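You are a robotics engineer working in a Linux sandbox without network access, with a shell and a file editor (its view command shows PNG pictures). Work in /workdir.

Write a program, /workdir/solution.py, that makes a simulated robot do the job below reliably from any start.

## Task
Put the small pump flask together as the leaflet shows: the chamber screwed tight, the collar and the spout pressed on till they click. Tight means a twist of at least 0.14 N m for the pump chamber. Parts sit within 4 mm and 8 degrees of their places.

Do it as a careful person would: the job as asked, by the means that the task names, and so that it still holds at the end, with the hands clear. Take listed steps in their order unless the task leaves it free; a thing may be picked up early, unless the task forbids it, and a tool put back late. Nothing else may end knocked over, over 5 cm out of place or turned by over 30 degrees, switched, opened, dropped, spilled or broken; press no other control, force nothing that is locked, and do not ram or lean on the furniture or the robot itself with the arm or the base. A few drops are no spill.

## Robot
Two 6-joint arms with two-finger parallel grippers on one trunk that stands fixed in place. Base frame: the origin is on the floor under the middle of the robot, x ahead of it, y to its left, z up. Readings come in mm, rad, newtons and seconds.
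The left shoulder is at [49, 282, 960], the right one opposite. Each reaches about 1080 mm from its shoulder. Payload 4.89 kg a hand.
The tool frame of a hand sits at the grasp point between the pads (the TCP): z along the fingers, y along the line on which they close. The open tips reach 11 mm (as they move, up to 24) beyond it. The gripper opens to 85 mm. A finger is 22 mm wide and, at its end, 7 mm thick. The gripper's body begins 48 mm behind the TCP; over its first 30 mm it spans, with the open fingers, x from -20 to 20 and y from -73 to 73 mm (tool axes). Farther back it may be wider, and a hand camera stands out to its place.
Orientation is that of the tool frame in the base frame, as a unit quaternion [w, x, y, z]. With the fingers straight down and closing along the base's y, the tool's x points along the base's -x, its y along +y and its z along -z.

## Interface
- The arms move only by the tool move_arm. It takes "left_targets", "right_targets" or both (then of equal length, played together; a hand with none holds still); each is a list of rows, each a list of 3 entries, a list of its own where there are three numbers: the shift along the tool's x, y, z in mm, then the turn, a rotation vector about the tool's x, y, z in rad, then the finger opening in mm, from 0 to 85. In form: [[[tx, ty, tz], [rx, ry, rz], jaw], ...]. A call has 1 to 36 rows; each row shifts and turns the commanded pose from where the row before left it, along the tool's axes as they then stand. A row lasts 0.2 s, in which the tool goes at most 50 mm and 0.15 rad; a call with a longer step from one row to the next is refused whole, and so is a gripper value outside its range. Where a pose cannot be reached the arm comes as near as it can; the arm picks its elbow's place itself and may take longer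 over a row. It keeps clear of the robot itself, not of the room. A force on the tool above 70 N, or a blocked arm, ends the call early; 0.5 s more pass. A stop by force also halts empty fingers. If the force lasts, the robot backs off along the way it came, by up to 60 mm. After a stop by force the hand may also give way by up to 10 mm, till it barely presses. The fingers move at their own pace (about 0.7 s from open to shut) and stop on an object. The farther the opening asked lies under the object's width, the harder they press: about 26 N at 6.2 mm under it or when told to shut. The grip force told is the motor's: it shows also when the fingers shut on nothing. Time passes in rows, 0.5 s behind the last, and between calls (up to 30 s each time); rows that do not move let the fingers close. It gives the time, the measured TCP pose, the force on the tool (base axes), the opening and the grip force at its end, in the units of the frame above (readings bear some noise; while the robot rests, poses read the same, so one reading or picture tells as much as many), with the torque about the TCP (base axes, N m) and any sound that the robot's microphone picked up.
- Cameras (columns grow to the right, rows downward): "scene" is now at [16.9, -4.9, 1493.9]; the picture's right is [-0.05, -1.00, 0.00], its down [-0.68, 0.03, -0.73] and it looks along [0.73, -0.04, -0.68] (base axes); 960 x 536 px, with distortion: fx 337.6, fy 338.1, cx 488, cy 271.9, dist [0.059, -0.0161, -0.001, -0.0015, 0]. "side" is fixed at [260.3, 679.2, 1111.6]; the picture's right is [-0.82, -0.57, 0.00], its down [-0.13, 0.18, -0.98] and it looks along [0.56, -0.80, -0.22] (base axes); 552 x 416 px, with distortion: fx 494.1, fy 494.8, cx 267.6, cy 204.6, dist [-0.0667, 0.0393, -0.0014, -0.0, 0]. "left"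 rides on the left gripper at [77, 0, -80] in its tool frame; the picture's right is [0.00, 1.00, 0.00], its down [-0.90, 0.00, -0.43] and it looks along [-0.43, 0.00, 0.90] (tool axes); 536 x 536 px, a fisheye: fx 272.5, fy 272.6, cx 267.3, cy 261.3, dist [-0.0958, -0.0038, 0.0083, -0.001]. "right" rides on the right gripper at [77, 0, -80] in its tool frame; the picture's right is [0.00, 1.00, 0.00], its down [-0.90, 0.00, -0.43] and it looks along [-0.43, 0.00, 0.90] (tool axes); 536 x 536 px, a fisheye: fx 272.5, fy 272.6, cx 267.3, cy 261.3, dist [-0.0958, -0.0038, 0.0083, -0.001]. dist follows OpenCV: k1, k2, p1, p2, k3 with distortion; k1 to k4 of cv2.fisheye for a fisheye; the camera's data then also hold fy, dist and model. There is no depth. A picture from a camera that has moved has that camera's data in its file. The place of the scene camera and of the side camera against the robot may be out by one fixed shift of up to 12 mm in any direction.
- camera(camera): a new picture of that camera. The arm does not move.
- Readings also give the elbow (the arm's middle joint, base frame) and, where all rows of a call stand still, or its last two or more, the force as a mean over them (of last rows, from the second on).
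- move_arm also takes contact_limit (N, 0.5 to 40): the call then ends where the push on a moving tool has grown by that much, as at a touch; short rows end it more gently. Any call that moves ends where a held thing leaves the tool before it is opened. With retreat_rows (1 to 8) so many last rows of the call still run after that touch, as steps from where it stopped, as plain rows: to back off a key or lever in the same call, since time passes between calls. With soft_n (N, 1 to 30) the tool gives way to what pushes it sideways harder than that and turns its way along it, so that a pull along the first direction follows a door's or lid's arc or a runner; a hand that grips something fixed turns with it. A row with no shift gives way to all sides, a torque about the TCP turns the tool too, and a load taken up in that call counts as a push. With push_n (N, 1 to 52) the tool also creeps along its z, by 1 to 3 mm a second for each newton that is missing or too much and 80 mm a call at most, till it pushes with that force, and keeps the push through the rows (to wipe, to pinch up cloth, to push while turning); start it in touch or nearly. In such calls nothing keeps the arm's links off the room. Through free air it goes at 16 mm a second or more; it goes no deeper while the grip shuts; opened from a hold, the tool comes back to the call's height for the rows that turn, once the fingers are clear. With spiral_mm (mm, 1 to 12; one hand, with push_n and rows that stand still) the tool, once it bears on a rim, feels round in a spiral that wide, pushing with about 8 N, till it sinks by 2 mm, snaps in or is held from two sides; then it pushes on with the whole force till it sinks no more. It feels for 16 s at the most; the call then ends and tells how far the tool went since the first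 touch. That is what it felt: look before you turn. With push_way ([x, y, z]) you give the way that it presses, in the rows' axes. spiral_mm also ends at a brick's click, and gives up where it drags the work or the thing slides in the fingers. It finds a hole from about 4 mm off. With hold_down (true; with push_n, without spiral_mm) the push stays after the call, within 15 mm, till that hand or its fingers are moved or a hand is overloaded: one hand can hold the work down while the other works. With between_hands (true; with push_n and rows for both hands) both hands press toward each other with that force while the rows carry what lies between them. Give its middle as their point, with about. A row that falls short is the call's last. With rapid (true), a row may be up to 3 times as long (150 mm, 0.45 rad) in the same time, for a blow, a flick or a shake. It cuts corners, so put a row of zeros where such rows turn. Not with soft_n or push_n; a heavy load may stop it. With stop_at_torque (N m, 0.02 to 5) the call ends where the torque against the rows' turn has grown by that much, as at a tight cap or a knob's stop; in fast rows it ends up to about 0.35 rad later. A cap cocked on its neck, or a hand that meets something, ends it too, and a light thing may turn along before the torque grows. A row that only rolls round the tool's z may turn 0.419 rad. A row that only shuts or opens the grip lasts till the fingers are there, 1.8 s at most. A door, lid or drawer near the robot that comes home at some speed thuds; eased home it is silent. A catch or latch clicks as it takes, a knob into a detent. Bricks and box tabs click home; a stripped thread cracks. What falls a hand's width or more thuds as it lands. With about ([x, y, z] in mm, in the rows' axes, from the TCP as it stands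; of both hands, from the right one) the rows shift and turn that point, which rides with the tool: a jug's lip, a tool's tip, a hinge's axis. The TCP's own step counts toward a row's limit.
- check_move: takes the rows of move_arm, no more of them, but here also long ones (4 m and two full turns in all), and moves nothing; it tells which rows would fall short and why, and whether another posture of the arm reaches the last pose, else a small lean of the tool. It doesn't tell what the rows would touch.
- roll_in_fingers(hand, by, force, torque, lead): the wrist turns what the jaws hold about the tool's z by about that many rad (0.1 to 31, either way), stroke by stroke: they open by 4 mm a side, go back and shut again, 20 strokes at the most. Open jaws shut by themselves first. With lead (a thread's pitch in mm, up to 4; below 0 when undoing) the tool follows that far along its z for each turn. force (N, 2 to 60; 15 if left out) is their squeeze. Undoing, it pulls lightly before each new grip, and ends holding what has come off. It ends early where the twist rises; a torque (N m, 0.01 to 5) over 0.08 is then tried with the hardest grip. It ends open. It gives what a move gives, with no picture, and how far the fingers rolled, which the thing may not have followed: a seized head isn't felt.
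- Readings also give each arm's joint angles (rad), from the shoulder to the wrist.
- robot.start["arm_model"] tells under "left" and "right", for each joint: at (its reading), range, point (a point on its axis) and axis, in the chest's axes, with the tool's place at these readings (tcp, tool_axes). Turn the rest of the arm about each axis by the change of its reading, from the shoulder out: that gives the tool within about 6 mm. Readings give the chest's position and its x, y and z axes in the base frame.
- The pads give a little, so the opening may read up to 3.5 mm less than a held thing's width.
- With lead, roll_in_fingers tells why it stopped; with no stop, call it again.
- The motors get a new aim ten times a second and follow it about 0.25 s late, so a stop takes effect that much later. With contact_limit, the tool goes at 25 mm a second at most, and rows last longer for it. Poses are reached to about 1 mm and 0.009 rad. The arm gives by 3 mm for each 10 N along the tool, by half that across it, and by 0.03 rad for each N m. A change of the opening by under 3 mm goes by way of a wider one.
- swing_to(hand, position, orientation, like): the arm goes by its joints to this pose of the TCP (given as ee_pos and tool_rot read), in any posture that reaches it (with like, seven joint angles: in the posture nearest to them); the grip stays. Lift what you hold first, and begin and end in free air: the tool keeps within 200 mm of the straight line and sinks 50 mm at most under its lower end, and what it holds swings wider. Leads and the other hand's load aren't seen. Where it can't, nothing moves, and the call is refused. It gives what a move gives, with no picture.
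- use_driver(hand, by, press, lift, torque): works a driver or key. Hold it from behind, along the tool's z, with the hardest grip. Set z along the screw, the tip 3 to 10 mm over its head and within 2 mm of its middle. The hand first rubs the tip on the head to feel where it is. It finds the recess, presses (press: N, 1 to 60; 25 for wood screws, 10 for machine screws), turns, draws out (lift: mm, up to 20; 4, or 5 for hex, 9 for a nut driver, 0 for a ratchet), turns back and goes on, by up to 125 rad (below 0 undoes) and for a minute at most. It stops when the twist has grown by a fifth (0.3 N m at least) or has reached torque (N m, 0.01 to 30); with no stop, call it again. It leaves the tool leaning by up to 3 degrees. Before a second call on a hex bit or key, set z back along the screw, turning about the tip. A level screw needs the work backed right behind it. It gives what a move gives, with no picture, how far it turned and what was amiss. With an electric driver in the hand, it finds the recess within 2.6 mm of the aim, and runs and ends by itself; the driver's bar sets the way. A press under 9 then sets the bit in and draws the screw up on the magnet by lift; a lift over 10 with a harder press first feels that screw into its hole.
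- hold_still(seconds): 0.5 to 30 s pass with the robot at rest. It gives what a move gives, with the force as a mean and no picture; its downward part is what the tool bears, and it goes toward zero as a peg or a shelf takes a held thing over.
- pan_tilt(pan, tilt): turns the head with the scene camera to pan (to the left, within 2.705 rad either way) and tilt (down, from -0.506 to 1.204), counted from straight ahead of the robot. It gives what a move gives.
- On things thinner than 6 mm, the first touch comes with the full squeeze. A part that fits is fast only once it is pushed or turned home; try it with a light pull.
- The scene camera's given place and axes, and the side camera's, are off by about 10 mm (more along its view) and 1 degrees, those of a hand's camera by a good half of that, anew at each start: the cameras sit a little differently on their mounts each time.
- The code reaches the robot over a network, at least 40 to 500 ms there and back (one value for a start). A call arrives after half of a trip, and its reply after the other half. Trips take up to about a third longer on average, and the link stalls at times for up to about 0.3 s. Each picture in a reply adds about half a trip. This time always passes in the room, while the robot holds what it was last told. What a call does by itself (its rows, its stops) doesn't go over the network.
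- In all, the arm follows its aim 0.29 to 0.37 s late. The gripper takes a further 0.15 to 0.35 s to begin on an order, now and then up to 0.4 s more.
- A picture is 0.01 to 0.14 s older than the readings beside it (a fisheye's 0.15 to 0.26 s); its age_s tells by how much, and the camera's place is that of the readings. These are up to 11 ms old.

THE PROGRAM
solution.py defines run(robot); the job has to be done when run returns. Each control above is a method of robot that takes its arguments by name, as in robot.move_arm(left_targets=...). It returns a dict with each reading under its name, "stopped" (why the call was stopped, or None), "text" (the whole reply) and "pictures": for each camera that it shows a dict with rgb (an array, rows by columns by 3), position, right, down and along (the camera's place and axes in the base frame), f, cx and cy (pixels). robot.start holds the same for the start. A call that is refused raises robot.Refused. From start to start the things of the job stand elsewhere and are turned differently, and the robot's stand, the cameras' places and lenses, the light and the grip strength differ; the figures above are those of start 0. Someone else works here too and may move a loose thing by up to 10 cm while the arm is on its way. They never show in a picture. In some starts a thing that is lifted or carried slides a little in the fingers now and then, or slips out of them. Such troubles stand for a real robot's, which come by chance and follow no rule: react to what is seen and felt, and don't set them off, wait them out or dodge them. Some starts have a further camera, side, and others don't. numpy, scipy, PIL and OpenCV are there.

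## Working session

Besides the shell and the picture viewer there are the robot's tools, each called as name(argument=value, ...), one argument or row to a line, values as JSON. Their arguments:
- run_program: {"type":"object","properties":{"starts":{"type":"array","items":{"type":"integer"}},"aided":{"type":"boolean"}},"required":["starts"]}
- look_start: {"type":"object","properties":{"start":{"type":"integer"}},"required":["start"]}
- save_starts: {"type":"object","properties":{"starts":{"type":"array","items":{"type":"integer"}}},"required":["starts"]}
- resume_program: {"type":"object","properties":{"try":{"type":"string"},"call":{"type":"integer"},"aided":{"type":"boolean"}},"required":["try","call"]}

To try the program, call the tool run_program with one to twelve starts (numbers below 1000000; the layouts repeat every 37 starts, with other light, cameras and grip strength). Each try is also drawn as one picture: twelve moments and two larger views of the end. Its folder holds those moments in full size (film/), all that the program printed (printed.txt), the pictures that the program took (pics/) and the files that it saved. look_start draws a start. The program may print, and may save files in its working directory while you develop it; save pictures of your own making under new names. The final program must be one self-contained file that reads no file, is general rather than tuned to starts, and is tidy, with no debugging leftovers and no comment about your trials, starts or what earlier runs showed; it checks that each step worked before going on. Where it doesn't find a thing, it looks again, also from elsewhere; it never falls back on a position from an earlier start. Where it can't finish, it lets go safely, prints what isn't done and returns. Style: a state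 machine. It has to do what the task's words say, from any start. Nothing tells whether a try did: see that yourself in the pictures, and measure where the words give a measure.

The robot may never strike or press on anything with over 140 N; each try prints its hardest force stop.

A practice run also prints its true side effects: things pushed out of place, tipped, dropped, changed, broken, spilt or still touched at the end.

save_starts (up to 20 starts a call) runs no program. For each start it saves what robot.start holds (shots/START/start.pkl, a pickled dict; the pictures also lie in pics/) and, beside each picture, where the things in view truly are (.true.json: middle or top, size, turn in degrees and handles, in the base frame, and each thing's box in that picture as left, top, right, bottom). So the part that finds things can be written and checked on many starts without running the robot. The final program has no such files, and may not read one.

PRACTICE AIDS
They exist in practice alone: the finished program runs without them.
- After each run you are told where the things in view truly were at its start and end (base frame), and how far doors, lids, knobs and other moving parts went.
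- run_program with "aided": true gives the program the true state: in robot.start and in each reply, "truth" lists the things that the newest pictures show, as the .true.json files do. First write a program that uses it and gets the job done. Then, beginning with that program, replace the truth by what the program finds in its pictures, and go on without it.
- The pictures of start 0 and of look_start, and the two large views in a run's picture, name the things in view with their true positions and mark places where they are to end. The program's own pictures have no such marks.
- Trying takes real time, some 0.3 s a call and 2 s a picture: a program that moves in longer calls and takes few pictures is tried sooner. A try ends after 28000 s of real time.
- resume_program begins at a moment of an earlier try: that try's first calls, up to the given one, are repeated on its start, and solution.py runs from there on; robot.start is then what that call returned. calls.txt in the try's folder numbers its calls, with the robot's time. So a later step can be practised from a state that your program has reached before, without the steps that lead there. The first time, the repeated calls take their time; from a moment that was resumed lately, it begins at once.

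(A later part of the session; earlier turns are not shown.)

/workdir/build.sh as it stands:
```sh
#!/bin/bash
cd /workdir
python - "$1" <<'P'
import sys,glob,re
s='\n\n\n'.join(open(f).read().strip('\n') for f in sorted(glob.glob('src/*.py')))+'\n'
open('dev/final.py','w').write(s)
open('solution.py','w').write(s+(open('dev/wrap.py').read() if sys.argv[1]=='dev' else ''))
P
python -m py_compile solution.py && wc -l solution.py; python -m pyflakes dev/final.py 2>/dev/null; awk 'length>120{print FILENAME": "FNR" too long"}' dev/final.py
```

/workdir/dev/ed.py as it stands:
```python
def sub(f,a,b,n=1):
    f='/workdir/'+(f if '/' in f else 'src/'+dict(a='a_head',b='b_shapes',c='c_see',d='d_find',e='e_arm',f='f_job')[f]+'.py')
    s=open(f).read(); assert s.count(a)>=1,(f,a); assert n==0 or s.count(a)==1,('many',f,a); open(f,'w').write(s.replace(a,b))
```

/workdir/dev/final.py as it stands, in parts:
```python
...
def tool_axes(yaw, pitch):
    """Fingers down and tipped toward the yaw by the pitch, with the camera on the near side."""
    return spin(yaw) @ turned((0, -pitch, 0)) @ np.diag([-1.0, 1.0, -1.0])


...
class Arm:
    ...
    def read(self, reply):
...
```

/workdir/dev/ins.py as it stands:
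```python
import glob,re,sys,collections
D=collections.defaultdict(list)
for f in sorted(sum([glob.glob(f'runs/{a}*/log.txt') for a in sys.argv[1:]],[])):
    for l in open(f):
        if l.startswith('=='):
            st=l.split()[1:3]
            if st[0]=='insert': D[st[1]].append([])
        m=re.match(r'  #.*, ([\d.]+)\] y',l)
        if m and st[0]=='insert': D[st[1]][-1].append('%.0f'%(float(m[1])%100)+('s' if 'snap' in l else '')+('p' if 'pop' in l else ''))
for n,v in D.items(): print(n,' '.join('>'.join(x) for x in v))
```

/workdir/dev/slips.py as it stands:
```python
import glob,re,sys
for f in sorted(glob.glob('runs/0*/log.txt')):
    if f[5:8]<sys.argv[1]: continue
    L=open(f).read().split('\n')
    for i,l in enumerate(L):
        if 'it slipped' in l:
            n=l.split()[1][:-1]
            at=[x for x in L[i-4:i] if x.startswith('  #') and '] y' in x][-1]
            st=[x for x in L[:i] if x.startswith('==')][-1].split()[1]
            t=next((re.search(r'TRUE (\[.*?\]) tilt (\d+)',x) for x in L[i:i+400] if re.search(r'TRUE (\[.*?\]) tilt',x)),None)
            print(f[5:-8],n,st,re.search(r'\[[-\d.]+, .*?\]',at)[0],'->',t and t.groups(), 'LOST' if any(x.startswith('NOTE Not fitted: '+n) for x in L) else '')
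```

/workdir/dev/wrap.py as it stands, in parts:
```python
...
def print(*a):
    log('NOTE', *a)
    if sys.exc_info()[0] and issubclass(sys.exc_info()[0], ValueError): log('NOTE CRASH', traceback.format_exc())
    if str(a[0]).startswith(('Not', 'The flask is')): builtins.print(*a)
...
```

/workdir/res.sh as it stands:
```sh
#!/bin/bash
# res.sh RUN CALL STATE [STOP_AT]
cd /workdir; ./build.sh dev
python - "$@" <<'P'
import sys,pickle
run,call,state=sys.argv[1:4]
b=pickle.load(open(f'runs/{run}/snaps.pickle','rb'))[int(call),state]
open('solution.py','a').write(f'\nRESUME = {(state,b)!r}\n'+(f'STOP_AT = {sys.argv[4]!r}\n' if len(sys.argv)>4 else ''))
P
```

```bash
cd /workdir && export OMP_NUM_THREADS=1 && PYTHONPATH=dev python - <<'P'
from ed import sub
sub('e', '''        for axes in (tool_axes(yaw, pitch) for yaw in yaws for pitch in pitches):
            tip''', '''        for pitch, axes in ((pitch, tool_axes(yaw, pitch)) for yaw in yaws for pitch in pitches):
            tip''')
P
cat > dev/names.py <<'P'
import dis,builtins,re,ast
src=open('/workdir/dev/final.py').read(); code=compile(src,'f','exec'); G={'__name__':'x'}
import sys,types; m=types.ModuleType('x'); sys.modules['x']=m; exec(code,m.__dict__)
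def walk(c):
    for i in dis.get_instructions(c):
        if i.opname=='LOAD_GLOBAL' and i.argval not in m.__dict__ and not hasattr(builtins,i.argval): print('UNDEFINED',i.argval,c.co_name)
    for k in c.co_consts:
        if hasattr(k,'co_code'): walk(k)
walk(code)
for n in {n.name for n in ast.walk(ast.parse(src)) if isinstance(n,(ast.FunctionDef,ast.ClassDef))}|set(m.__dict__):
    if not n.startswith('__') and len(re.findall(r'\b'+n+r'\b',src))<2: print('UNUSED',n)
P
sed -i 's#python -m pyflakes dev/final.py 2>/dev/null#python dev/names.py#' build.sh; ./res.sh 029_start158 279 survey
```

```text
1716 solution.py
```

resume_program(
  try="029_start158",
  call=279,
  aided=true,
)

```text
start 158: the program ran to its end; ended at 1333 s after 237 calls; force stops 0; side effects: none; picture: runs/031_start158/film.png
truly, at the start (base frame, mm): small pump flask middle [843.0, -8.0, 817.0], turned -87.0 degrees; neck gasket middle [723.0, 119.0, 747.0], turned -120.0 degrees; short siphon middle [834.0, 253.0, 827.0], turned -122.0 degrees; air valve middle [740.0, 208.0, 756.0], turned -124.0 degrees; pump spring middle [710.0, -151.0, 757.0], turned -91.0 degrees; pump bellows middle [793.0, -135.0, 760.0], turned -99.0 degrees; red plunger middle [769.0, -234.0, 752.0], turned -119.0 degrees; pump chamber middle [863.0, 129.0, 764.0], turned -106.0 degrees; top collar middle [860.0, -225.0, 751.0], turned -88.0 degrees; flask spout middle [716.0, -16.0, 751.0], turned -153.0 degrees; wooden valve holder middle [740.0, 208.0, 748.0], turned -124.0 degrees
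truly, at the end (base frame, mm): small pump flask middle [841.0, -6.0, 817.0], turned -90.0 degrees; pump bellows middle [842.0, 12.0, 926.0], turned -93.0 degrees; red plunger middle [842.0, 12.0, 954.0], turned -105.0 degrees; pump chamber middle [841.0, 13.0, 907.0], turned 93.0 degrees; top collar middle [841.0, 13.0, 943.0], turned -150.0 degrees; flask spout middle [777.0, 12.0, 891.0], turned -88.0 degrees; wooden valve holder middle [740.0, 209.0, 748.0], turned -124.0 degrees; new seal middle [780.0, 440.0, 744.0], turned 180.0 degrees; wooden siphon holder middle [834.0, 253.0, 770.0], turned -122.0 degrees; black thumb nut middle [745.0, 530.0, 747.0], turned 180.0 degrees
The flask is together.
```

```bash
cd /workdir && grep 'NOTE\|plan\|TRUE' runs/031_start158/log.txt | cut -c1-200
```

```text
   -> flask err [-0.8 -0.   0. ] y1 collar err [ 0.5  0.2 22.1] tilt 180 TRUE [1002.0, -137.0, 751.0] tilt 180 cpu 2
   plan right [ 996.6 -146.9  761.2] y-120 p-62 cost 85 goal [ 741.  -206.7  769. ] y-150 [ 0.5 -0.9 -0. ]
   -> flask err [-0.8 -0.   0. ] y1 collar err [-5.2 10.1 34. ] tilt 90 TRUE [745.0, -216.0, 769.0] tilt 90 cpu 2
   plan right [ 753.1 -229.2  776.6] y-60 p-55 cost 16 goal [ 721. -209.  740.] y30 [-0.  0.  1.]
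   -> flask err [-0.8 -0.   0. ] y1 collar err [-0.4  0.2  0. ] TRUE [721.0, -208.0, 751.0] tilt 0 cpu 2
   plan right [ 715.7 -209.4  766.3] y18 p20 cost 30
   -> flask err [-0.4  0.3  0. ] y-0 TRUE [ -1.    0.5 192. ] 0 flask yaw -90.0 cpu 0
   plan left [719.3 -22.  771.5] y-62 p30 cost 55
NOTE spout: it slipped out of the fingers
   -> flask err [-0.4  0.3  0. ] y-0 TRUE [687.0, -155.0, 750.0] tilt 90 cpu 10
NOTE spout: it lies farther off
   -> flask err [-0.4  0.3  0. ] y-0 spout err [-21.5   3.8  12.5] y89 tilt 90 TRUE [687.0, -155.0, 750.0] tilt 90 cpu 10
   plan right [ 679.3 -166.2  762.1] y-124 p-55 cost 50 goal [ 705.5 -149.5  740. ] y146 [-0.  0.  1.]
   -> flask err [-0.4  0.3  0. ] y-0 spout err [-0.7 -0.4  0. ] y-1 TRUE [688.0, -139.0, 751.0] tilt 0 cpu 6
   plan right [ 695.4 -144.8  771.7] y-36 p20 cost 39
   -> flask err [0.1 0.5 0. ] y0 TRUE [-43.5   0.2 140. ] 0 flask yaw -90.0 cpu 0
NOTE The flask is together.
```

```bash
cd /workdir && ./build.sh dev && cp -r src src_v32
```

```text
1716 solution.py
```

run_program(
  starts=[159,160,161,162,163,164,165,166,167,185,186,187],
  aided=true,
)

```text
start 159: the program ran to its end; ended at 684 s after 337 calls; force stops 0; side effects: none; picture: runs/032_start159/film.png
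truly, at the start (base frame, mm): small pump flask middle [823.0, -9.0, 817.0], turned -81.0 degrees; neck gasket middle [705.0, 126.0, 747.0], turned -70.0 degrees; short siphon middle [848.0, 259.0, 827.0], turned -67.0 degrees; air valve middle [762.0, 200.0, 756.0], turned -78.0 degrees; pump spring middle [720.0, -64.0, 757.0], turned -71.0 degrees; pump bellows middle [805.0, -143.0, 760.0], turned -74.0 degrees; red plunger middle [704.0, -202.0, 752.0], turned -88.0 degrees; pump chamber middle [848.0, 147.0, 764.0], turned -73.0 degrees; top collar middle [860.0, -223.0, 751.0], turned -102.0 degrees; flask spout middle [692.0, 39.0, 751.0], turned -168.0 degrees; wooden valve holder middle [762.0, 200.0, 748.0], turned -78.0 degrees
truly, at the end (base frame, mm): small pump flask middle [823.0, -7.0, 817.0], turned -84.0 degrees; neck gasket middle [821.0, 11.0, 891.0], turned -63.0 degrees; short siphon middle [822.0, 11.0, 843.0], turned -87.0 degrees; air valve middle [822.0, 11.0, 916.0], turned -88.0 degrees; pump spring middle [822.0, 12.0, 924.0], turned -70.0 degrees; pump bellows middle [821.0, 11.0, 926.0], turned -65.0 degrees; red plunger middle [821.0, 11.0, 954.0], turned -77.0 degrees; pump chamber middle [821.0, 11.0, 907.0], turned 160.0 degrees; top collar middle [821.0, 11.0, 943.0], turned -86.0 degrees; flask spout middle [758.0, 5.0, 891.0], turned -83.0 degrees; wooden valve holder middle [761.0, 199.0, 748.0], turned -78.0 degrees; new seal middle [780.0, 440.0, 744.0], turned 180.0 degrees; black thumb nut middle [745.0, 530.0, 747.0], turned 180.0 degrees; wooden siphon holder middle [848.0, 259.0, 770.0], turned -67.0 degrees
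The flask is together.

start 160: the program ran to its end; ended at 732 s after 314 calls; force stops 0; side effects: none; picture: runs/032_start160/film.png
truly, at the start (base frame, mm): small pump flask middle [866.0, -1.0, 817.0], turned -103.0 degrees; neck gasket middle [747.0, 70.0, 747.0], turned -68.0 degrees; short siphon middle [878.0, 220.0, 827.0], turned -102.0 degrees; air valve middle [772.0, 240.0, 756.0], turned -89.0 degrees; pump spring middle [755.0, -137.0, 757.0], turned -82.0 degrees; pump bellows middle [822.0, -132.0, 760.0], turned -94.0 degrees; red plunger middle [772.0, -209.0, 752.0], turned -101.0 degrees; pump chamber middle [856.0, 130.0, 764.0], turned -93.0 degrees; top collar middle [938.0, -163.0, 751.0], turned -94.0 degrees; flask spout middle [722.0, -58.0, 751.0], turned 153.0 degrees; wooden valve holder middle [772.0, 240.0, 748.0], turned -89.0 degrees
truly, at the end (base frame, mm): small pump flask middle [865.0, 1.0, 817.0], turned -102.0 degrees; neck gasket middle [868.0, 19.0, 891.0], turned -69.0 degrees; short siphon middle [869.0, 19.0, 843.0], turned -114.0 degrees; air valve middle [869.0, 19.0, 916.0], turned -102.0 degrees; pump spring middle [869.0, 18.0, 924.0], turned -76.0 degrees; pump bellows middle [869.0, 18.0, 926.0], turned -87.0 degrees; red plunger middle [869.0, 18.0, 954.0], turned -89.0 degrees; pump chamber middle [869.0, 19.0, 907.0], turned 110.0 degrees; top collar middle [869.0, 19.0, 943.0], turned -81.0 degrees; flask spout middle [806.0, 33.0, 891.0], turned -104.0 degrees; wooden valve holder middle [772.0, 240.0, 748.0], turned -89.0 degrees; new seal middle [780.0, 440.0, 744.0], turned 180.0 degrees; black thumb nut middle [745.0, 530.0, 747.0], turned 180.0 degrees; wooden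 siphon holder middle [878.0, 220.0, 770.0], turned -102.0 degrees
The flask is together.

start 161: the program ran to its end; ended at 792 s after 341 calls; force stops 0; side effects: none; picture: runs/032_start161/film.png
truly, at the start (base frame, mm): small pump flask middle [864.0, -1.0, 817.0], turned -85.0 degrees; neck gasket middle [695.0, 84.0, 747.0], turned -109.0 degrees; short siphon middle [883.0, 260.0, 827.0], turned -108.0 degrees; air valve middle [729.0, 192.0, 756.0], turned -103.0 degrees; pump spring middle [748.0, -92.0, 757.0], turned -73.0 degrees; pump bellows middle [866.0, -135.0, 760.0], turned -78.0 degrees; red plunger middle [767.0, -247.0, 752.0], turned -97.0 degrees; pump chamber middle [885.0, 133.0, 764.0], turned -95.0 degrees; top collar middle [894.0, -229.0, 751.0], turned -94.0 degrees; flask spout middle [748.0, 6.0, 751.0], turned 179.0 degrees; wooden valve holder middle [729.0, 192.0, 748.0], turned -103.0 degrees
truly, at the end (base frame, mm): small pump flask middle [862.0, -3.0, 817.0], turned -92.0 degrees; neck gasket middle [863.0, 15.0, 891.0], turned -112.0 degrees; short siphon middle [863.0, 16.0, 843.0], turned -131.0 degrees; air valve middle [863.0, 16.0, 916.0], turned -111.0 degrees; pump spring middle [863.0, 15.0, 924.0], turned -70.0 degrees; pump bellows middle [862.0, 16.0, 926.0], turned -69.0 degrees; red plunger middle [862.0, 16.0, 954.0], turned -83.0 degrees; pump chamber middle [863.0, 16.0, 907.0], turned 101.0 degrees; top collar middle [863.0, 16.0, 943.0], turned -78.0 degrees; flask spout middle [799.0, 17.0, 891.0], turned -90.0 degrees; wooden valve holder middle [729.0, 192.0, 748.0], turned -103.0 degrees; new seal middle [780.0, 440.0, 744.0], turned 180.0 degrees; black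 thumb nut middle [745.0, 530.0, 747.0], turned 180.0 degrees; wooden siphon holder middle [883.0, 260.0, 770.0], turned -108.0 degrees
The flask is together.

start 162: the program ran to its end; ended at 700 s after 316 calls; force stops 0; side effects: none; picture: runs/032_start162/film.png
truly, at the start (base frame, mm): small pump flask middle [840.0, -10.0, 817.0], turned -103.0 degrees; neck gasket middle [689.0, 137.0, 747.0], turned -92.0 degrees; short siphon middle [876.0, 227.0, 827.0], turned -71.0 degrees; air valve middle [726.0, 213.0, 756.0], turned -69.0 degrees; pump spring middle [686.0, -150.0, 757.0], turned -63.0 degrees; pump bellows middle [816.0, -152.0, 760.0], turned -85.0 degrees; red plunger middle [702.0, -219.0, 752.0], turned -98.0 degrees; pump chamber middle [843.0, 126.0, 764.0], turned -84.0 degrees; top collar middle [857.0, -236.0, 751.0], turned -81.0 degrees; flask spout middle [716.0, 37.0, 751.0], turned -140.0 degrees; wooden valve holder middle [726.0, 213.0, 748.0], turned -69.0 degrees
truly, at the end (base frame, mm): small pump flask middle [839.0, -9.0, 817.0], turned -105.0 degrees; neck gasket middle [844.0, 8.0, 891.0], turned -106.0 degrees; short siphon middle [844.0, 9.0, 843.0], turned -87.0 degrees; air valve middle [844.0, 9.0, 916.0], turned -79.0 degrees; pump spring middle [845.0, 10.0, 924.0], turned -58.0 degrees; pump bellows middle [844.0, 9.0, 926.0], turned -74.0 degrees; red plunger middle [844.0, 8.0, 954.0], turned -87.0 degrees; pump chamber middle [843.0, 9.0, 907.0], turned 102.0 degrees; top collar middle [843.0, 9.0, 943.0], turned -66.0 degrees; flask spout middle [782.0, 26.0, 891.0], turned -107.0 degrees; wooden valve holder middle [726.0, 213.0, 748.0], turned -69.0 degrees; new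 seal middle [780.0, 440.0, 744.0], turned 180.0 degrees; black thumb nut middle [745.0, 530.0, 747.0], turned 180.0 degrees; wooden siphon holder middle [876.0, 227.0, 770.0], turned -71.0 degrees
The flask is together.

start 163: the program ran to its end; ended at 695 s after 338 calls; force stops 0; side effects: none; picture: runs/032_start163/film.png
truly, at the start (base frame, mm): small pump flask middle [819.0, -8.0, 817.0], turned -89.0 degrees; neck gasket middle [696.0, 120.0, 747.0], turned -86.0 degrees; short siphon middle [856.0, 273.0, 827.0], turned -93.0 degrees; air valve middle [726.0, 204.0, 756.0], turned -72.0 degrees; pump spring middle [729.0, -59.0, 757.0], turned -74.0 degrees; pump bellows middle [830.0, -145.0, 760.0], turned -106.0 degrees; red plunger middle [722.0, -198.0, 752.0], turned -103.0 degrees; pump chamber middle [860.0, 121.0, 764.0], turned -112.0 degrees; top collar middle [917.0, -218.0, 751.0], turned -119.0 degrees; flask spout middle [687.0, 41.0, 751.0], turned -159.0 degrees; wooden valve holder middle [726.0, 204.0, 748.0], turned -72.0 degrees; new seal middle [780.0, 440.0, 744.0], turned 180.0 degrees; wooden siphon holder middle [856.0, 273.0, 770.0], turned -93.0 degrees; black thumb nut middle [745.0, 530.0, 747.0], turned 180.0 degrees; brass ring nut middle [920.0, 380.0, 746.0], turned 180.0 degrees
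truly, at the end (base frame, mm): small pump flask middle [815.0, -2.0, 817.0], turned -94.0 degrees; neck gasket middle [816.0, 17.0, 891.0], turned -66.0 degrees; short siphon middle [816.0, 17.0, 843.0], turned -116.0 degrees; air valve middle [815.0, 17.0, 916.0], turned -84.0 degrees; pump spring middle [816.0, 17.0, 924.0], turned -74.0 degrees; pump bellows middle [817.0, 17.0, 926.0], turned -96.0 degrees; red plunger middle [816.0, 16.0, 954.0], turned -84.0 degrees; pump chamber middle [816.0, 17.0, 907.0], turned 100.0 degrees; top collar middle [816.0, 17.0, 943.0], turned -104.0 degrees; flask spout middle [753.0, 20.0, 891.0], turned -92.0 degrees; wooden valve holder middle [727.0, 204.0, 748.0], turned -72.0 degrees; new seal middle [780.0, 440.0, 744.0], turned 180.0 degrees; black thumb nut middle [745.0, 530.0, 747.0], turned 180.0 degrees; wooden siphon holder middle [856.0, 273.0, 770.0], turned -93.0 degrees
The flask is together.

start 164: the program ran to its end; ended at 999 s after 405 calls; force stops 0; side effects: none; picture: runs/032_start164/film.png
truly, at the start (base frame, mm): small pump flask middle [838.0, -7.0, 817.0], turned -83.0 degrees; neck gasket middle [719.0, 143.0, 747.0], turned -79.0 degrees; short siphon middle [863.0, 253.0, 827.0], turned -79.0 degrees; air valve middle [705.0, 209.0, 756.0], turned -100.0 degrees; pump spring middle [808.0, -192.0, 757.0], turned -100.0 degrees; pump bellows middle [866.0, -147.0, 760.0], turned -91.0 degrees; red plunger middle [710.0, -204.0, 752.0], turned -119.0 degrees; pump chamber middle [824.0, 159.0, 764.0], turned -114.0 degrees; top collar middle [908.0, -233.0, 751.0], turned -83.0 degrees; flask spout middle [737.0, -39.0, 751.0], turned -168.0 degrees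; wooden valve holder middle [705.0, 209.0, 748.0], turned -100.0 degrees
truly, at the end (base frame, mm): small pump flask middle [836.0, -6.0, 817.0], turned -84.0 degrees; neck gasket middle [834.0, 12.0, 891.0], turned -56.0 degrees; short siphon middle [835.0, 11.0, 843.0], turned -98.0 degrees; air valve middle [834.0, 11.0, 916.0], turned -109.0 degrees; pump spring middle [834.0, 12.0, 924.0], turned -88.0 degrees; pump bellows middle [835.0, 12.0, 926.0], turned -80.0 degrees; red plunger middle [834.0, 12.0, 954.0], turned -111.0 degrees; pump chamber middle [835.0, 12.0, 907.0], turned 55.0 degrees; top collar middle [835.0, 12.0, 943.0], turned -67.0 degrees; flask spout middle [771.0, 6.0, 891.0], turned -84.0 degrees; wooden valve holder middle [705.0, 209.0, 748.0], turned -100.0 degrees; new seal middle [780.0, 440.0, 744.0], turned 180.0 degrees; black thumb nut middle [745.0, 530.0, 747.0], turned 180.0 degrees; wooden siphon holder middle [863.0, 253.0, 770.0], turned -79.0 degrees
The flask is together.

start 165: the program ran to its end; ended at 681 s after 317 calls; force stops 0; side effects: none; picture: runs/032_start165/film.png
truly, at the start (base frame, mm): small pump flask middle [834.0, -9.0, 817.0], turned -101.0 degrees; neck gasket middle [720.0, 126.0, 747.0], turned -101.0 degrees; short siphon middle [847.0, 259.0, 827.0], turned -110.0 degrees; air valve middle [747.0, 255.0, 756.0], turned -92.0 degrees; pump spring middle [705.0, -117.0, 757.0], turned -74.0 degrees; pump bellows middle [840.0, -136.0, 760.0], turned -85.0 degrees; red plunger middle [707.0, -198.0, 752.0], turned -109.0 degrees; pump chamber middle [864.0, 135.0, 764.0], turned -83.0 degrees; top collar middle [841.0, -216.0, 751.0], turned -101.0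 degrees; flask spout middle [698.0, 11.0, 751.0], turned 176.0 degrees; wooden valve holder middle [747.0, 255.0, 748.0], turned -92.0 degrees
truly, at the end (base frame, mm): small pump flask middle [839.0, -11.0, 817.0], turned -114.0 degrees; neck gasket middle [847.0, 6.0, 891.0], turned -118.0 degrees; short siphon middle [847.0, 6.0, 843.0], turned -137.0 degrees; air valve middle [846.0, 6.0, 916.0], turned -105.0 degrees; pump spring middle [848.0, 6.0, 924.0], turned -72.0 degrees; pump bellows middle [847.0, 6.0, 926.0], turned -93.0 degrees; red plunger middle [847.0, 7.0, 954.0], turned -99.0 degrees; pump chamber middle [847.0, 6.0, 907.0], turned 90.0 degrees; top collar middle [847.0, 6.0, 943.0], turned -87.0 degrees; flask spout middle [789.0, 33.0, 891.0], turned -117.0 degrees; wooden valve holder middle [747.0, 253.0, 748.0], turned -92.0 degrees; new seal middle [780.0, 440.0, 744.0], turned 180.0 degrees; black thumb nut middle [745.0, 530.0, 747.0], turned 180.0 degrees; wooden siphon holder middle [847.0, 260.0, 770.0], turned -110.0 degrees; brass ring nut middle [920.0, 380.0, 746.0], turned 180.0 degrees
The flask is together.

start 166: the program ran to its end; ended at 811 s after 323 calls; force stops 0; side effects: none; picture: runs/032_start166/film.png
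truly, at the start (base frame, mm): small pump flask middle [887.0, 1.0, 817.0], turned -83.0 degrees; neck gasket middle [776.0, 71.0, 747.0], turned -83.0 degrees; short siphon middle [876.0, 250.0, 827.0], turned -104.0 degrees; air valve middle [789.0, 187.0, 756.0], turned -85.0 degrees; pump spring middle [785.0, -103.0, 757.0], turned -106.0 degrees; pump bellows middle [822.0, -169.0, 760.0], turned -103.0 degrees; red plunger middle [747.0, -239.0, 752.0], turned -108.0 degrees; pump chamber middle [883.0, 138.0, 764.0], turned -126.0 degrees; top collar middle [903.0, -231.0, 751.0], turned -95.0 degrees; flask spout middle [711.0, -5.0, 751.0], turned 178.0 degrees
truly, at the end (base frame, mm): small pump flask middle [886.0, 2.0, 817.0], turned -85.0 degrees; neck gasket middle [884.0, 21.0, 891.0], turned -85.0 degrees; short siphon middle [883.0, 21.0, 843.0], turned -122.0 degrees; air valve middle [883.0, 20.0, 916.0], turned -93.0 degrees; pump spring middle [883.0, 21.0, 924.0], turned -99.0 degrees; pump bellows middle [884.0, 21.0, 926.0], turned -95.0 degrees; red plunger middle [884.0, 22.0, 954.0], turned -95.0 degrees; pump chamber middle [884.0, 21.0, 907.0], turned 59.0 degrees; top collar middle [884.0, 21.0, 943.0], turned -79.0 degrees; flask spout middle [821.0, 15.0, 891.0], turned -84.0 degrees; new seal middle [780.0, 440.0, 744.0], turned 180.0 degrees; wooden valve holder middle [789.0, 187.0, 748.0], turned -85.0 degrees; black thumb nut middle [745.0, 530.0, 747.0], turned 180.0 degrees; wooden siphon holder middle [876.0, 250.0, 770.0], turned -104.0 degrees
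The flask is together.

start 167: the program ran to its end; ended at 689 s after 321 calls; force stops 0; side effects: none; picture: runs/032_start167/film.png
truly, at the start (base frame, mm): small pump flask middle [872.0, -5.0, 817.0], turned -84.0 degrees; neck gasket middle [755.0, 74.0, 747.0], turned -95.0 degrees; short siphon middle [856.0, 257.0, 827.0], turned -124.0 degrees; air valve middle [700.0, 201.0, 756.0], turned -113.0 degrees; pump spring middle [721.0, -144.0, 757.0], turned -62.0 degrees; pump bellows middle [825.0, -182.0, 760.0], turned -74.0 degrees; red plunger middle [743.0, -233.0, 752.0], turned -61.0 degrees; pump chamber middle [853.0, 131.0, 764.0], turned -56.0 degrees; top collar middle [953.0, -212.0, 751.0], turned -121.0 degrees; flask spout middle [703.0, -5.0, 751.0], turned 172.0 degrees; wooden valve holder middle [700.0, 201.0, 748.0], turned -113.0 degrees; wooden siphon holder middle [856.0, 257.0, 770.0], turned -124.0 degrees
truly, at the end (base frame, mm): small pump flask middle [870.0, -7.0, 817.0], turned -99.0 degrees; neck gasket middle [873.0, 11.0, 891.0], turned -108.0 degrees; short siphon middle [873.0, 10.0, 843.0], turned -152.0 degrees; air valve middle [874.0, 10.0, 916.0], turned -124.0 degrees; pump spring middle [873.0, 11.0, 924.0], turned -57.0 degrees; pump bellows middle [873.0, 12.0, 926.0], turned -63.0 degrees; red plunger middle [872.0, 11.0, 954.0], turned -48.0 degrees; pump chamber middle [873.0, 11.0, 907.0], turned 117.0 degrees; top collar middle [873.0, 11.0, 943.0], turned -107.0 degrees; flask spout middle [810.0, 20.0, 891.0], turned -97.0 degrees; wooden valve holder middle [700.0, 202.0, 748.0], turned -113.0 degrees; new seal middle [780.0, 440.0, 744.0], turned 180.0 degrees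; black thumb nut middle [745.0, 530.0, 747.0], turned 180.0 degrees; wooden siphon holder middle [856.0, 257.0, 770.0], turned -124.0 degrees
The flask is together.

start 185: the program ran to its end; ended at 1912 s after 710 calls; force stops 0; side effects: none; picture: runs/032_start185/film.png
truly, at the start (base frame, mm): small pump flask middle [844.0, -4.0, 817.0], turned -101.0 degrees; neck gasket middle [710.0, 123.0, 747.0], turned -116.0 degrees; short siphon middle [855.0, 241.0, 827.0], turned -97.0 degrees; air valve middle [774.0, 205.0, 756.0], turned -95.0 degrees; pump spring middle [679.0, -138.0, 757.0], turned -105.0 degrees; pump bellows middle [796.0, -146.0, 760.0], turned -105.0 degrees; red plunger middle [719.0, -222.0, 752.0], turned -112.0 degrees; pump chamber middle [866.0, 147.0, 764.0], turned -83.0 degrees; top collar middle [906.0, -231.0, 751.0], turned -118.0 degrees; flask spout middle [716.0, -47.0, 751.0], turned -168.0 degrees; wooden valve holder middle [774.0, 205.0, 748.0], turned -95.0 degrees; wooden siphon holder middle [855.0, 241.0, 770.0], turned -97.0 degrees
truly, at the end (base frame, mm): small pump flask middle [843.0, -4.0, 817.0], turned -105.0 degrees; neck gasket middle [848.0, 13.0, 891.0], turned -124.0 degrees; short siphon middle [848.0, 13.0, 843.0], turned -106.0 degrees; air valve middle [848.0, 14.0, 916.0], turned -106.0 degrees; pump spring middle [848.0, 13.0, 924.0], turned -101.0 degrees; pump bellows middle [848.0, 13.0, 926.0], turned -96.0 degrees; red plunger middle [848.0, 14.0, 954.0], turned -100.0 degrees; pump chamber middle [848.0, 14.0, 907.0], turned 96.0 degrees; top collar middle [848.0, 14.0, 943.0], turned -103.0 degrees; flask spout middle [759.0, 10.0, 750.0],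 turned 10.0 degrees; new seal middle [780.0, 440.0, 744.0], turned 180.0 degrees; wooden valve holder middle [774.0, 205.0, 748.0], turned -95.0 degrees; black thumb nut middle [745.0, 530.0, 747.0], turned 180.0 degrees; wooden siphon holder middle [855.0, 241.0, 770.0], turned -97.0 degrees
Not fitted: spout

start 186: the program ran to its end; ended at 670 s after 315 calls; force stops 0; side effects: none; picture: runs/032_start186/film.png
truly, at the start (base frame, mm): small pump flask middle [873.0, -5.0, 817.0], turned -99.0 degrees; neck gasket middle [745.0, 95.0, 747.0], turned -123.0 degrees; short siphon middle [867.0, 223.0, 827.0], turned -84.0 degrees; air valve middle [693.0, 185.0, 756.0], turned -84.0 degrees; pump spring middle [712.0, -88.0, 757.0], turned -61.0 degrees; pump bellows middle [807.0, -150.0, 760.0], turned -89.0 degrees; red plunger middle [736.0, -224.0, 752.0], turned -88.0 degrees; pump chamber middle [832.0, 137.0, 764.0], turned -93.0 degrees; top collar middle [897.0, -198.0, 751.0], turned -54.0 degrees; flask spout middle [703.0, 9.0, 751.0], turned -151.0 degrees; wooden valve holder middle [693.0, 185.0, 748.0], turned -84.0 degrees; wooden siphon holder middle [867.0, 223.0, 770.0], turned -84.0 degrees; new seal middle [780.0, 440.0, 744.0], turned 180.0 degrees; black thumb nut middle [745.0, 530.0, 747.0], turned 180.0 degrees; brass ring nut middle [920.0, 380.0, 746.0], turned 180.0 degrees; flask leaflet middle [1047.0, 145.0, 883.0], turned -91.0 degrees
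truly, at the end (base frame, mm): small pump flask middle [872.0, -9.0, 817.0], turned -106.0 degrees; neck gasket middle [877.0, 8.0, 891.0], turned -131.0 degrees; short siphon middle [877.0, 9.0, 843.0], turned -105.0 degrees; air valve middle [876.0, 8.0, 916.0], turned -90.0 degrees; pump spring middle [876.0, 9.0, 924.0], turned -59.0 degrees; pump bellows middle [877.0, 9.0, 926.0], turned -81.0 degrees; red plunger middle [877.0, 10.0, 954.0], turned -76.0 degrees; pump chamber middle [877.0, 9.0, 907.0], turned 59.0 degrees; top collar middle [877.0, 9.0, 943.0], turned -41.0 degrees; flask spout middle [816.0, 27.0, 891.0], turned -106.0 degrees; wooden valve holder middle [693.0, 185.0, 748.0], turned -84.0 degrees; new seal middle [780.0, 440.0, 744.0], turned 180.0 degrees; black thumb nut middle [745.0, 530.0, 747.0], turned 180.0 degrees; wooden siphon holder middle [867.0, 223.0, 770.0], turned -84.0 degrees
The flask is together.

start 187: the program ran to its end; ended at 1292 s after 497 calls; force stops 0; side effects: none; picture: runs/032_start187/film.png
truly, at the start (base frame, mm): small pump flask middle [819.0, -9.0, 817.0], turned -79.0 degrees; neck gasket middle [707.0, 100.0, 747.0], turned -98.0 degrees; short siphon middle [840.0, 269.0, 827.0], turned -88.0 degrees; air valve middle [743.0, 235.0, 756.0], turned -87.0 degrees; pump spring middle [818.0, -229.0, 757.0], turned -72.0 degrees; pump bellows middle [836.0, -156.0, 760.0], turned -100.0 degrees; red plunger middle [729.0, -225.0, 752.0], turned -75.0 degrees; pump chamber middle [851.0, 166.0, 764.0], turned -124.0 degrees; top collar middle [948.0, -175.0, 751.0], turned -94.0 degrees; flask spout middle [707.0, 23.0, 751.0], turned -159.0 degrees
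truly, at the end (base frame, mm): small pump flask middle [819.0, -5.0, 817.0], turned -76.0 degrees; neck gasket middle [815.0, 13.0, 891.0], turned -67.0 degrees; short siphon middle [814.0, 13.0, 843.0], turned -98.0 degrees; air valve middle [814.0, 13.0, 916.0], turned 26.0 degrees; pump spring middle [814.0, 14.0, 924.0], turned -57.0 degrees; pump bellows middle [815.0, 13.0, 926.0], turned -76.0 degrees; red plunger middle [815.0, 13.0, 954.0], turned -61.0 degrees; pump chamber middle [814.0, 13.0, 907.0], turned 49.0 degrees; top collar middle [814.0, 13.0, 943.0], turned -111.0 degrees; flask spout middle [753.0, -3.0, 891.0], turned -76.0 degrees; wooden valve holder middle [743.0, 235.0, 748.0], turned -87.0 degrees; new seal middle [780.0, 440.0, 744.0], turned 180.0 degrees; wooden siphon holder middle [840.0, 269.0, 770.0], turned -88.0 degrees; black thumb nut middle [745.0, 530.0, 747.0], turned 180.0 degrees
The flask is together.
```

```bash
cd /workdir; python dev/ins.py 032; grep NOTE runs/032_*/log.txt | grep -v together | cut -c10-150; python dev/slips.py 032; awk '/== approach spout/{c++} c>=1' runs/032_start185/log.txt | grep 'NOTE\|plan\|TRUE\|seek spout' | head -50 | cut -c1-200
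```

```text
gasket 20>16 20>20>15 16 16 16 15 20>19>16 15 20>20>16 19>15 16 15
siphon 29 36>32 37>37>30 36>36>29 36>36>29 29 39>38>30 29 37>36>28 29 36>31 29
chamber 37 42>38 38 38 37 37 36 38 44>44>37 38 37 43>40
valve 42 41 40 42 41 42 48>44 42 49>44>42 42 42 46>45>41>41>41
spring 52 52 52 61>61>51 53 53 52 62>62>53 53 52 62>62>52 52
bellows 55 55 56 56 56 56 55 89>89>56 56 56 56 55
plunger 75 76 77 75 75 77 75 76 74 76 76 77
collar 57s>57 59s>59 58s>58 58s>58 58s>58 57s>57 59s>58 69>58s>58 58s>58 75>59s>59 71>58s>58 59s>59
spout 20>12s>12 20>12s>12 21>12s>12 20>12s>12 21>12s>12 11s>11 11s>11 12s>11 20>12s>11 12s>12 20>12s>12
start159/log.txt:NOTE [144] MOVED chamber [848.0, 147.0, 764.0] -73.0 -> [870.0, 100.0, 764.0] -70.0 0
start159/log.txt:NOTE chamber: the chamber is not where it was
start161/log.txt:NOTE siphon: the flask has moved
start161/log.txt:NOTE chamber: the flask has moved
start163/log.txt:NOTE [475] MOVED plunger [722.0, -198.0, 752.0] -103.0 -> [749.0, -209.0, 752.0] -101.0 0
start163/log.txt:NOTE [483] MOVED plunger [749.0, -209.0, 752.0] -101.0 -> [810.0, -235.0, 752.0] -98.0 0
start163/log.txt:NOTE plunger: the plunger is not where it was
start164/log.txt:NOTE spout: it slipped out of the fingers
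start166/log.txt:NOTE siphon: the flask has moved
start166/log.txt:NOTE chamber: the flask has moved
start185/log.txt:NOTE [533] MOVED collar [906.0, -231.0, 751.0] -118.0 -> [964.0, -202.0, 751.0] -119.0 0
start185/log.txt:NOTE collar: the collar is not where it was
start185/log.txt:NOTE [622] MOVED plunger [847.0, 12.0, 954.0] -99.0 -> [847.0, 12.0, 957.0] -99.0 7
start185/log.txt:NOTE [627] MOVED plunger [847.0, 12.0, 957.0] -99.0 -> [848.0, 14.0, 954.0] -100.0 0
start185/log.txt:NOTE spout: it slipped out of the fingers
start185/log.txt:NOTE spout: it lies farther off
start185/log.txt:NOTE spout: neither hand reaches it
start185/log.txt:NOTE spout: it is not on the flask
start185/log.txt:NOTE spout: neither hand reaches it
start185/log.txt:NOTE spout: it is not on the flask
start185/log.txt:NOTE spout: neither hand reaches it
start185/log.txt:NOTE spout: it is not on the flask
start185/log.txt:NOTE spout: neither hand reaches it
start185/log.txt:NOTE spout: it is not on the flask
start185/log.txt:NOTE spout: neither hand reaches it
start185/log.txt:NOTE spout: it is not on the flask
start185/log.txt:NOTE spout: neither hand reaches it
start185/log.txt:NOTE spout: it is not on the flask
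start185/log.txt:NOTE spout: neither hand reaches it
start185/log.txt:NOTE spout: it is not on the flask
start185/log.txt:NOTE spout: neither hand reaches it
start185/log.txt:NOTE spout: it is not on the flask
start185/log.txt:NOTE spout: neither hand reaches it
start185/log.txt:NOTE spout: it is not on the flask
start185/log.txt:NOTE spout: neither hand reaches it
start185/log.txt:NOTE spout: it is not on the flask
start185/log.txt:NOTE spout: neither hand reaches it
start185/log.txt:NOTE Not fitted: spout
start187/log.txt:NOTE valve: it slipped out of the fingers
start187/log.txt:NOTE valve: it is not on the flask
start187/log.txt:NOTE bellows: the fingers did not get hold of it
start187/log.txt:NOTE spout: it slipped out of the fingers
032_start164 spout grasp [732.5, -40.0, 828.0] -> ('[752.0, -36.0, 750.0]', '90') 
032_start185 spout carry [718.6, -56.1, 1028.3] -> ('[759.0, 10.0, 750.0]', '90') LOST
032_start187 valve carry [795.1, 57.8, 1001.7] -> ('[782.0, 217.0, 747.0]', '90') 
032_start187 spout carry [711.3, 20.7, 938.0] -> ('[715.0, 11.0, 751.0]', '0') 
   plan left [717.3 -56.9 771.7] y-78 p20 cost 42
     seek spout 0.46 [720.1 -67.4 740. ] y102 
     seek spout 0.52 [719.9 -66.8 740. ] y102 
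NOTE spout: it slipped out of the fingers
     seek spout 0.13 [728.1 -53.7 740. ] y78 
     seek spout 0.21 [717.4  15.1 750.5] y11 axis [ 0.2 -1.   0. ]
     seek spout 0.21 [770.3  24.5 750.5] y-164 axis [ 0.3 -1.   0. ]
     seek spout 0.16 [741.8  38.  762. ] y-98 axis [-0.  0. -1.]
   -> flask err [ 0.1 -0.1  0. ] y-0 TRUE [759.0, 10.0, 750.0] tilt 90 cpu 8
NOTE spout: it lies farther off
     seek spout 0.26 [734.3   6.1 740. ] y15 
     seek spout 0.31 [728.5  17.4 750.5] y11 axis [ 0.2 -1.   0. ]
     seek spout 0.25 [737.7  -5.1 750.5] y12 axis [-0.2  1.   0. ]
     seek spout 0.27 [735.3   7.1 762. ] y11 axis [ 0. -0. -1.]
   -> flask err [ 0.1 -0.1  0. ] y-0 spout err [-26.9 -12.8  12.5] y91 tilt 90 TRUE [759.0, 10.0, 750.0] tilt 90 cpu 8
NOTE spout: neither hand reaches it
     seek spout 0.16 [798.3  34.9 880. ] y177 
     seek spout 0.17 [795.5  34.  888. ] y174 
NOTE spout: it is not on the flask
   -> spout err [-26.9 -12.8  12.5] y91 tilt 90 flask err [-0.1 -0.3  0. ] y-0 TRUE [-92.3  16.3  -2. ] 90 flask yaw -105.0 cpu 1
     seek spout 0.21 [738.4   6.2 740. ] y10 
     seek spout 0.27 [732.6  17.2 750.5] y12 axis [ 0.2 -1.   0. ]
     seek spout 0.24 [737.7  -6.3 750.5] y13 axis [-0.2  1.   0. ]
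     seek spout 0.25 [735.1   5.6 762. ] y14 axis [ 0. -0. -1.]
     seek spout 0.22 [734.7   6.3 740. ] y10 
     seek spout 0.28 [730.   17.1 750.5] y11 axis [ 0.2 -1.   0. ]
     seek spout 0.28 [776.9  26.2 750.5] y-170 axis [ 0.2 -1.   0. ]
     seek spout 0.21 [734.9   6.2 762. ] y19 axis [ 0. -0. -1.]
   -> flask err [-0.1 -0.6  0. ] y0 spout err [21.4 -4.  12.5] y-90 tilt 90 TRUE [759.0, 10.0, 750.0] tilt 90 cpu 6
NOTE spout: neither hand reaches it
     seek spout 0.20 [796.7  15.8 880. ] y91 
     seek spout 0.20 [796.1  15.8 882. ] y92 
NOTE spout: it is not on the flask
   -> spout err [21.4 -4.  12.5] y-90 tilt 90 flask err [-0.1 -0.2  0. ] y0 TRUE [-92.3  16.3  -2. ] 90 flask yaw -105.0 cpu 2
     seek spout 0.25 [732.9   5.4 740. ] y12 
     seek spout 0.27 [729.5  16.8 750.5] y12 axis [ 0.2 -1.   0. ]
     seek spout 0.26 [776.8  24.6 750.5] y-171 axis [ 0.2 -1.   0. ]
     seek spout 0.25 [730.8   6.4 762. ] y13 axis [ 0. -0. -1.]
     seek spout 0.19 [735.8   5.3 740. ] y9 
     seek spout 0.26 [727.5  16.4 750.5] y12 axis [ 0.2 -1.   0. ]
     seek spout 0.27 [776.9  26.1 750.5] y-170 axis [ 0.2 -1.   0. ]
     seek spout 0.21 [735.6   5.5 762. ] y14 axis [ 0. -0. -1.]
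   -> flask err [-0.3 -0.6  0. ] y0 spout err [21.5 -4.1 12.5] y-90 tilt 90 TRUE [759.0, 10.0, 750.0] tilt 90 cpu 7
NOTE spout: neither hand reaches it
     seek spout 0.17 [796.2  19.1 880. ] y117 
     seek spout 0.17 [796.2  19.1 880. ] y117 
NOTE spout: it is not on the flask
   -> spout err [21.5 -4.1 12.5] y-90 tilt 90 flask err [-0.4 -0.2  0. ] y0 TRUE [-92.3  16.3  -2. ] 90 flask yaw -105.0 cpu 1
     seek spout 0.19 [738.7   6.3 740. ] y10 
     seek spout 0.26 [729.9  16.  750.5] y12 axis [ 0.2 -1.   0. ]
```

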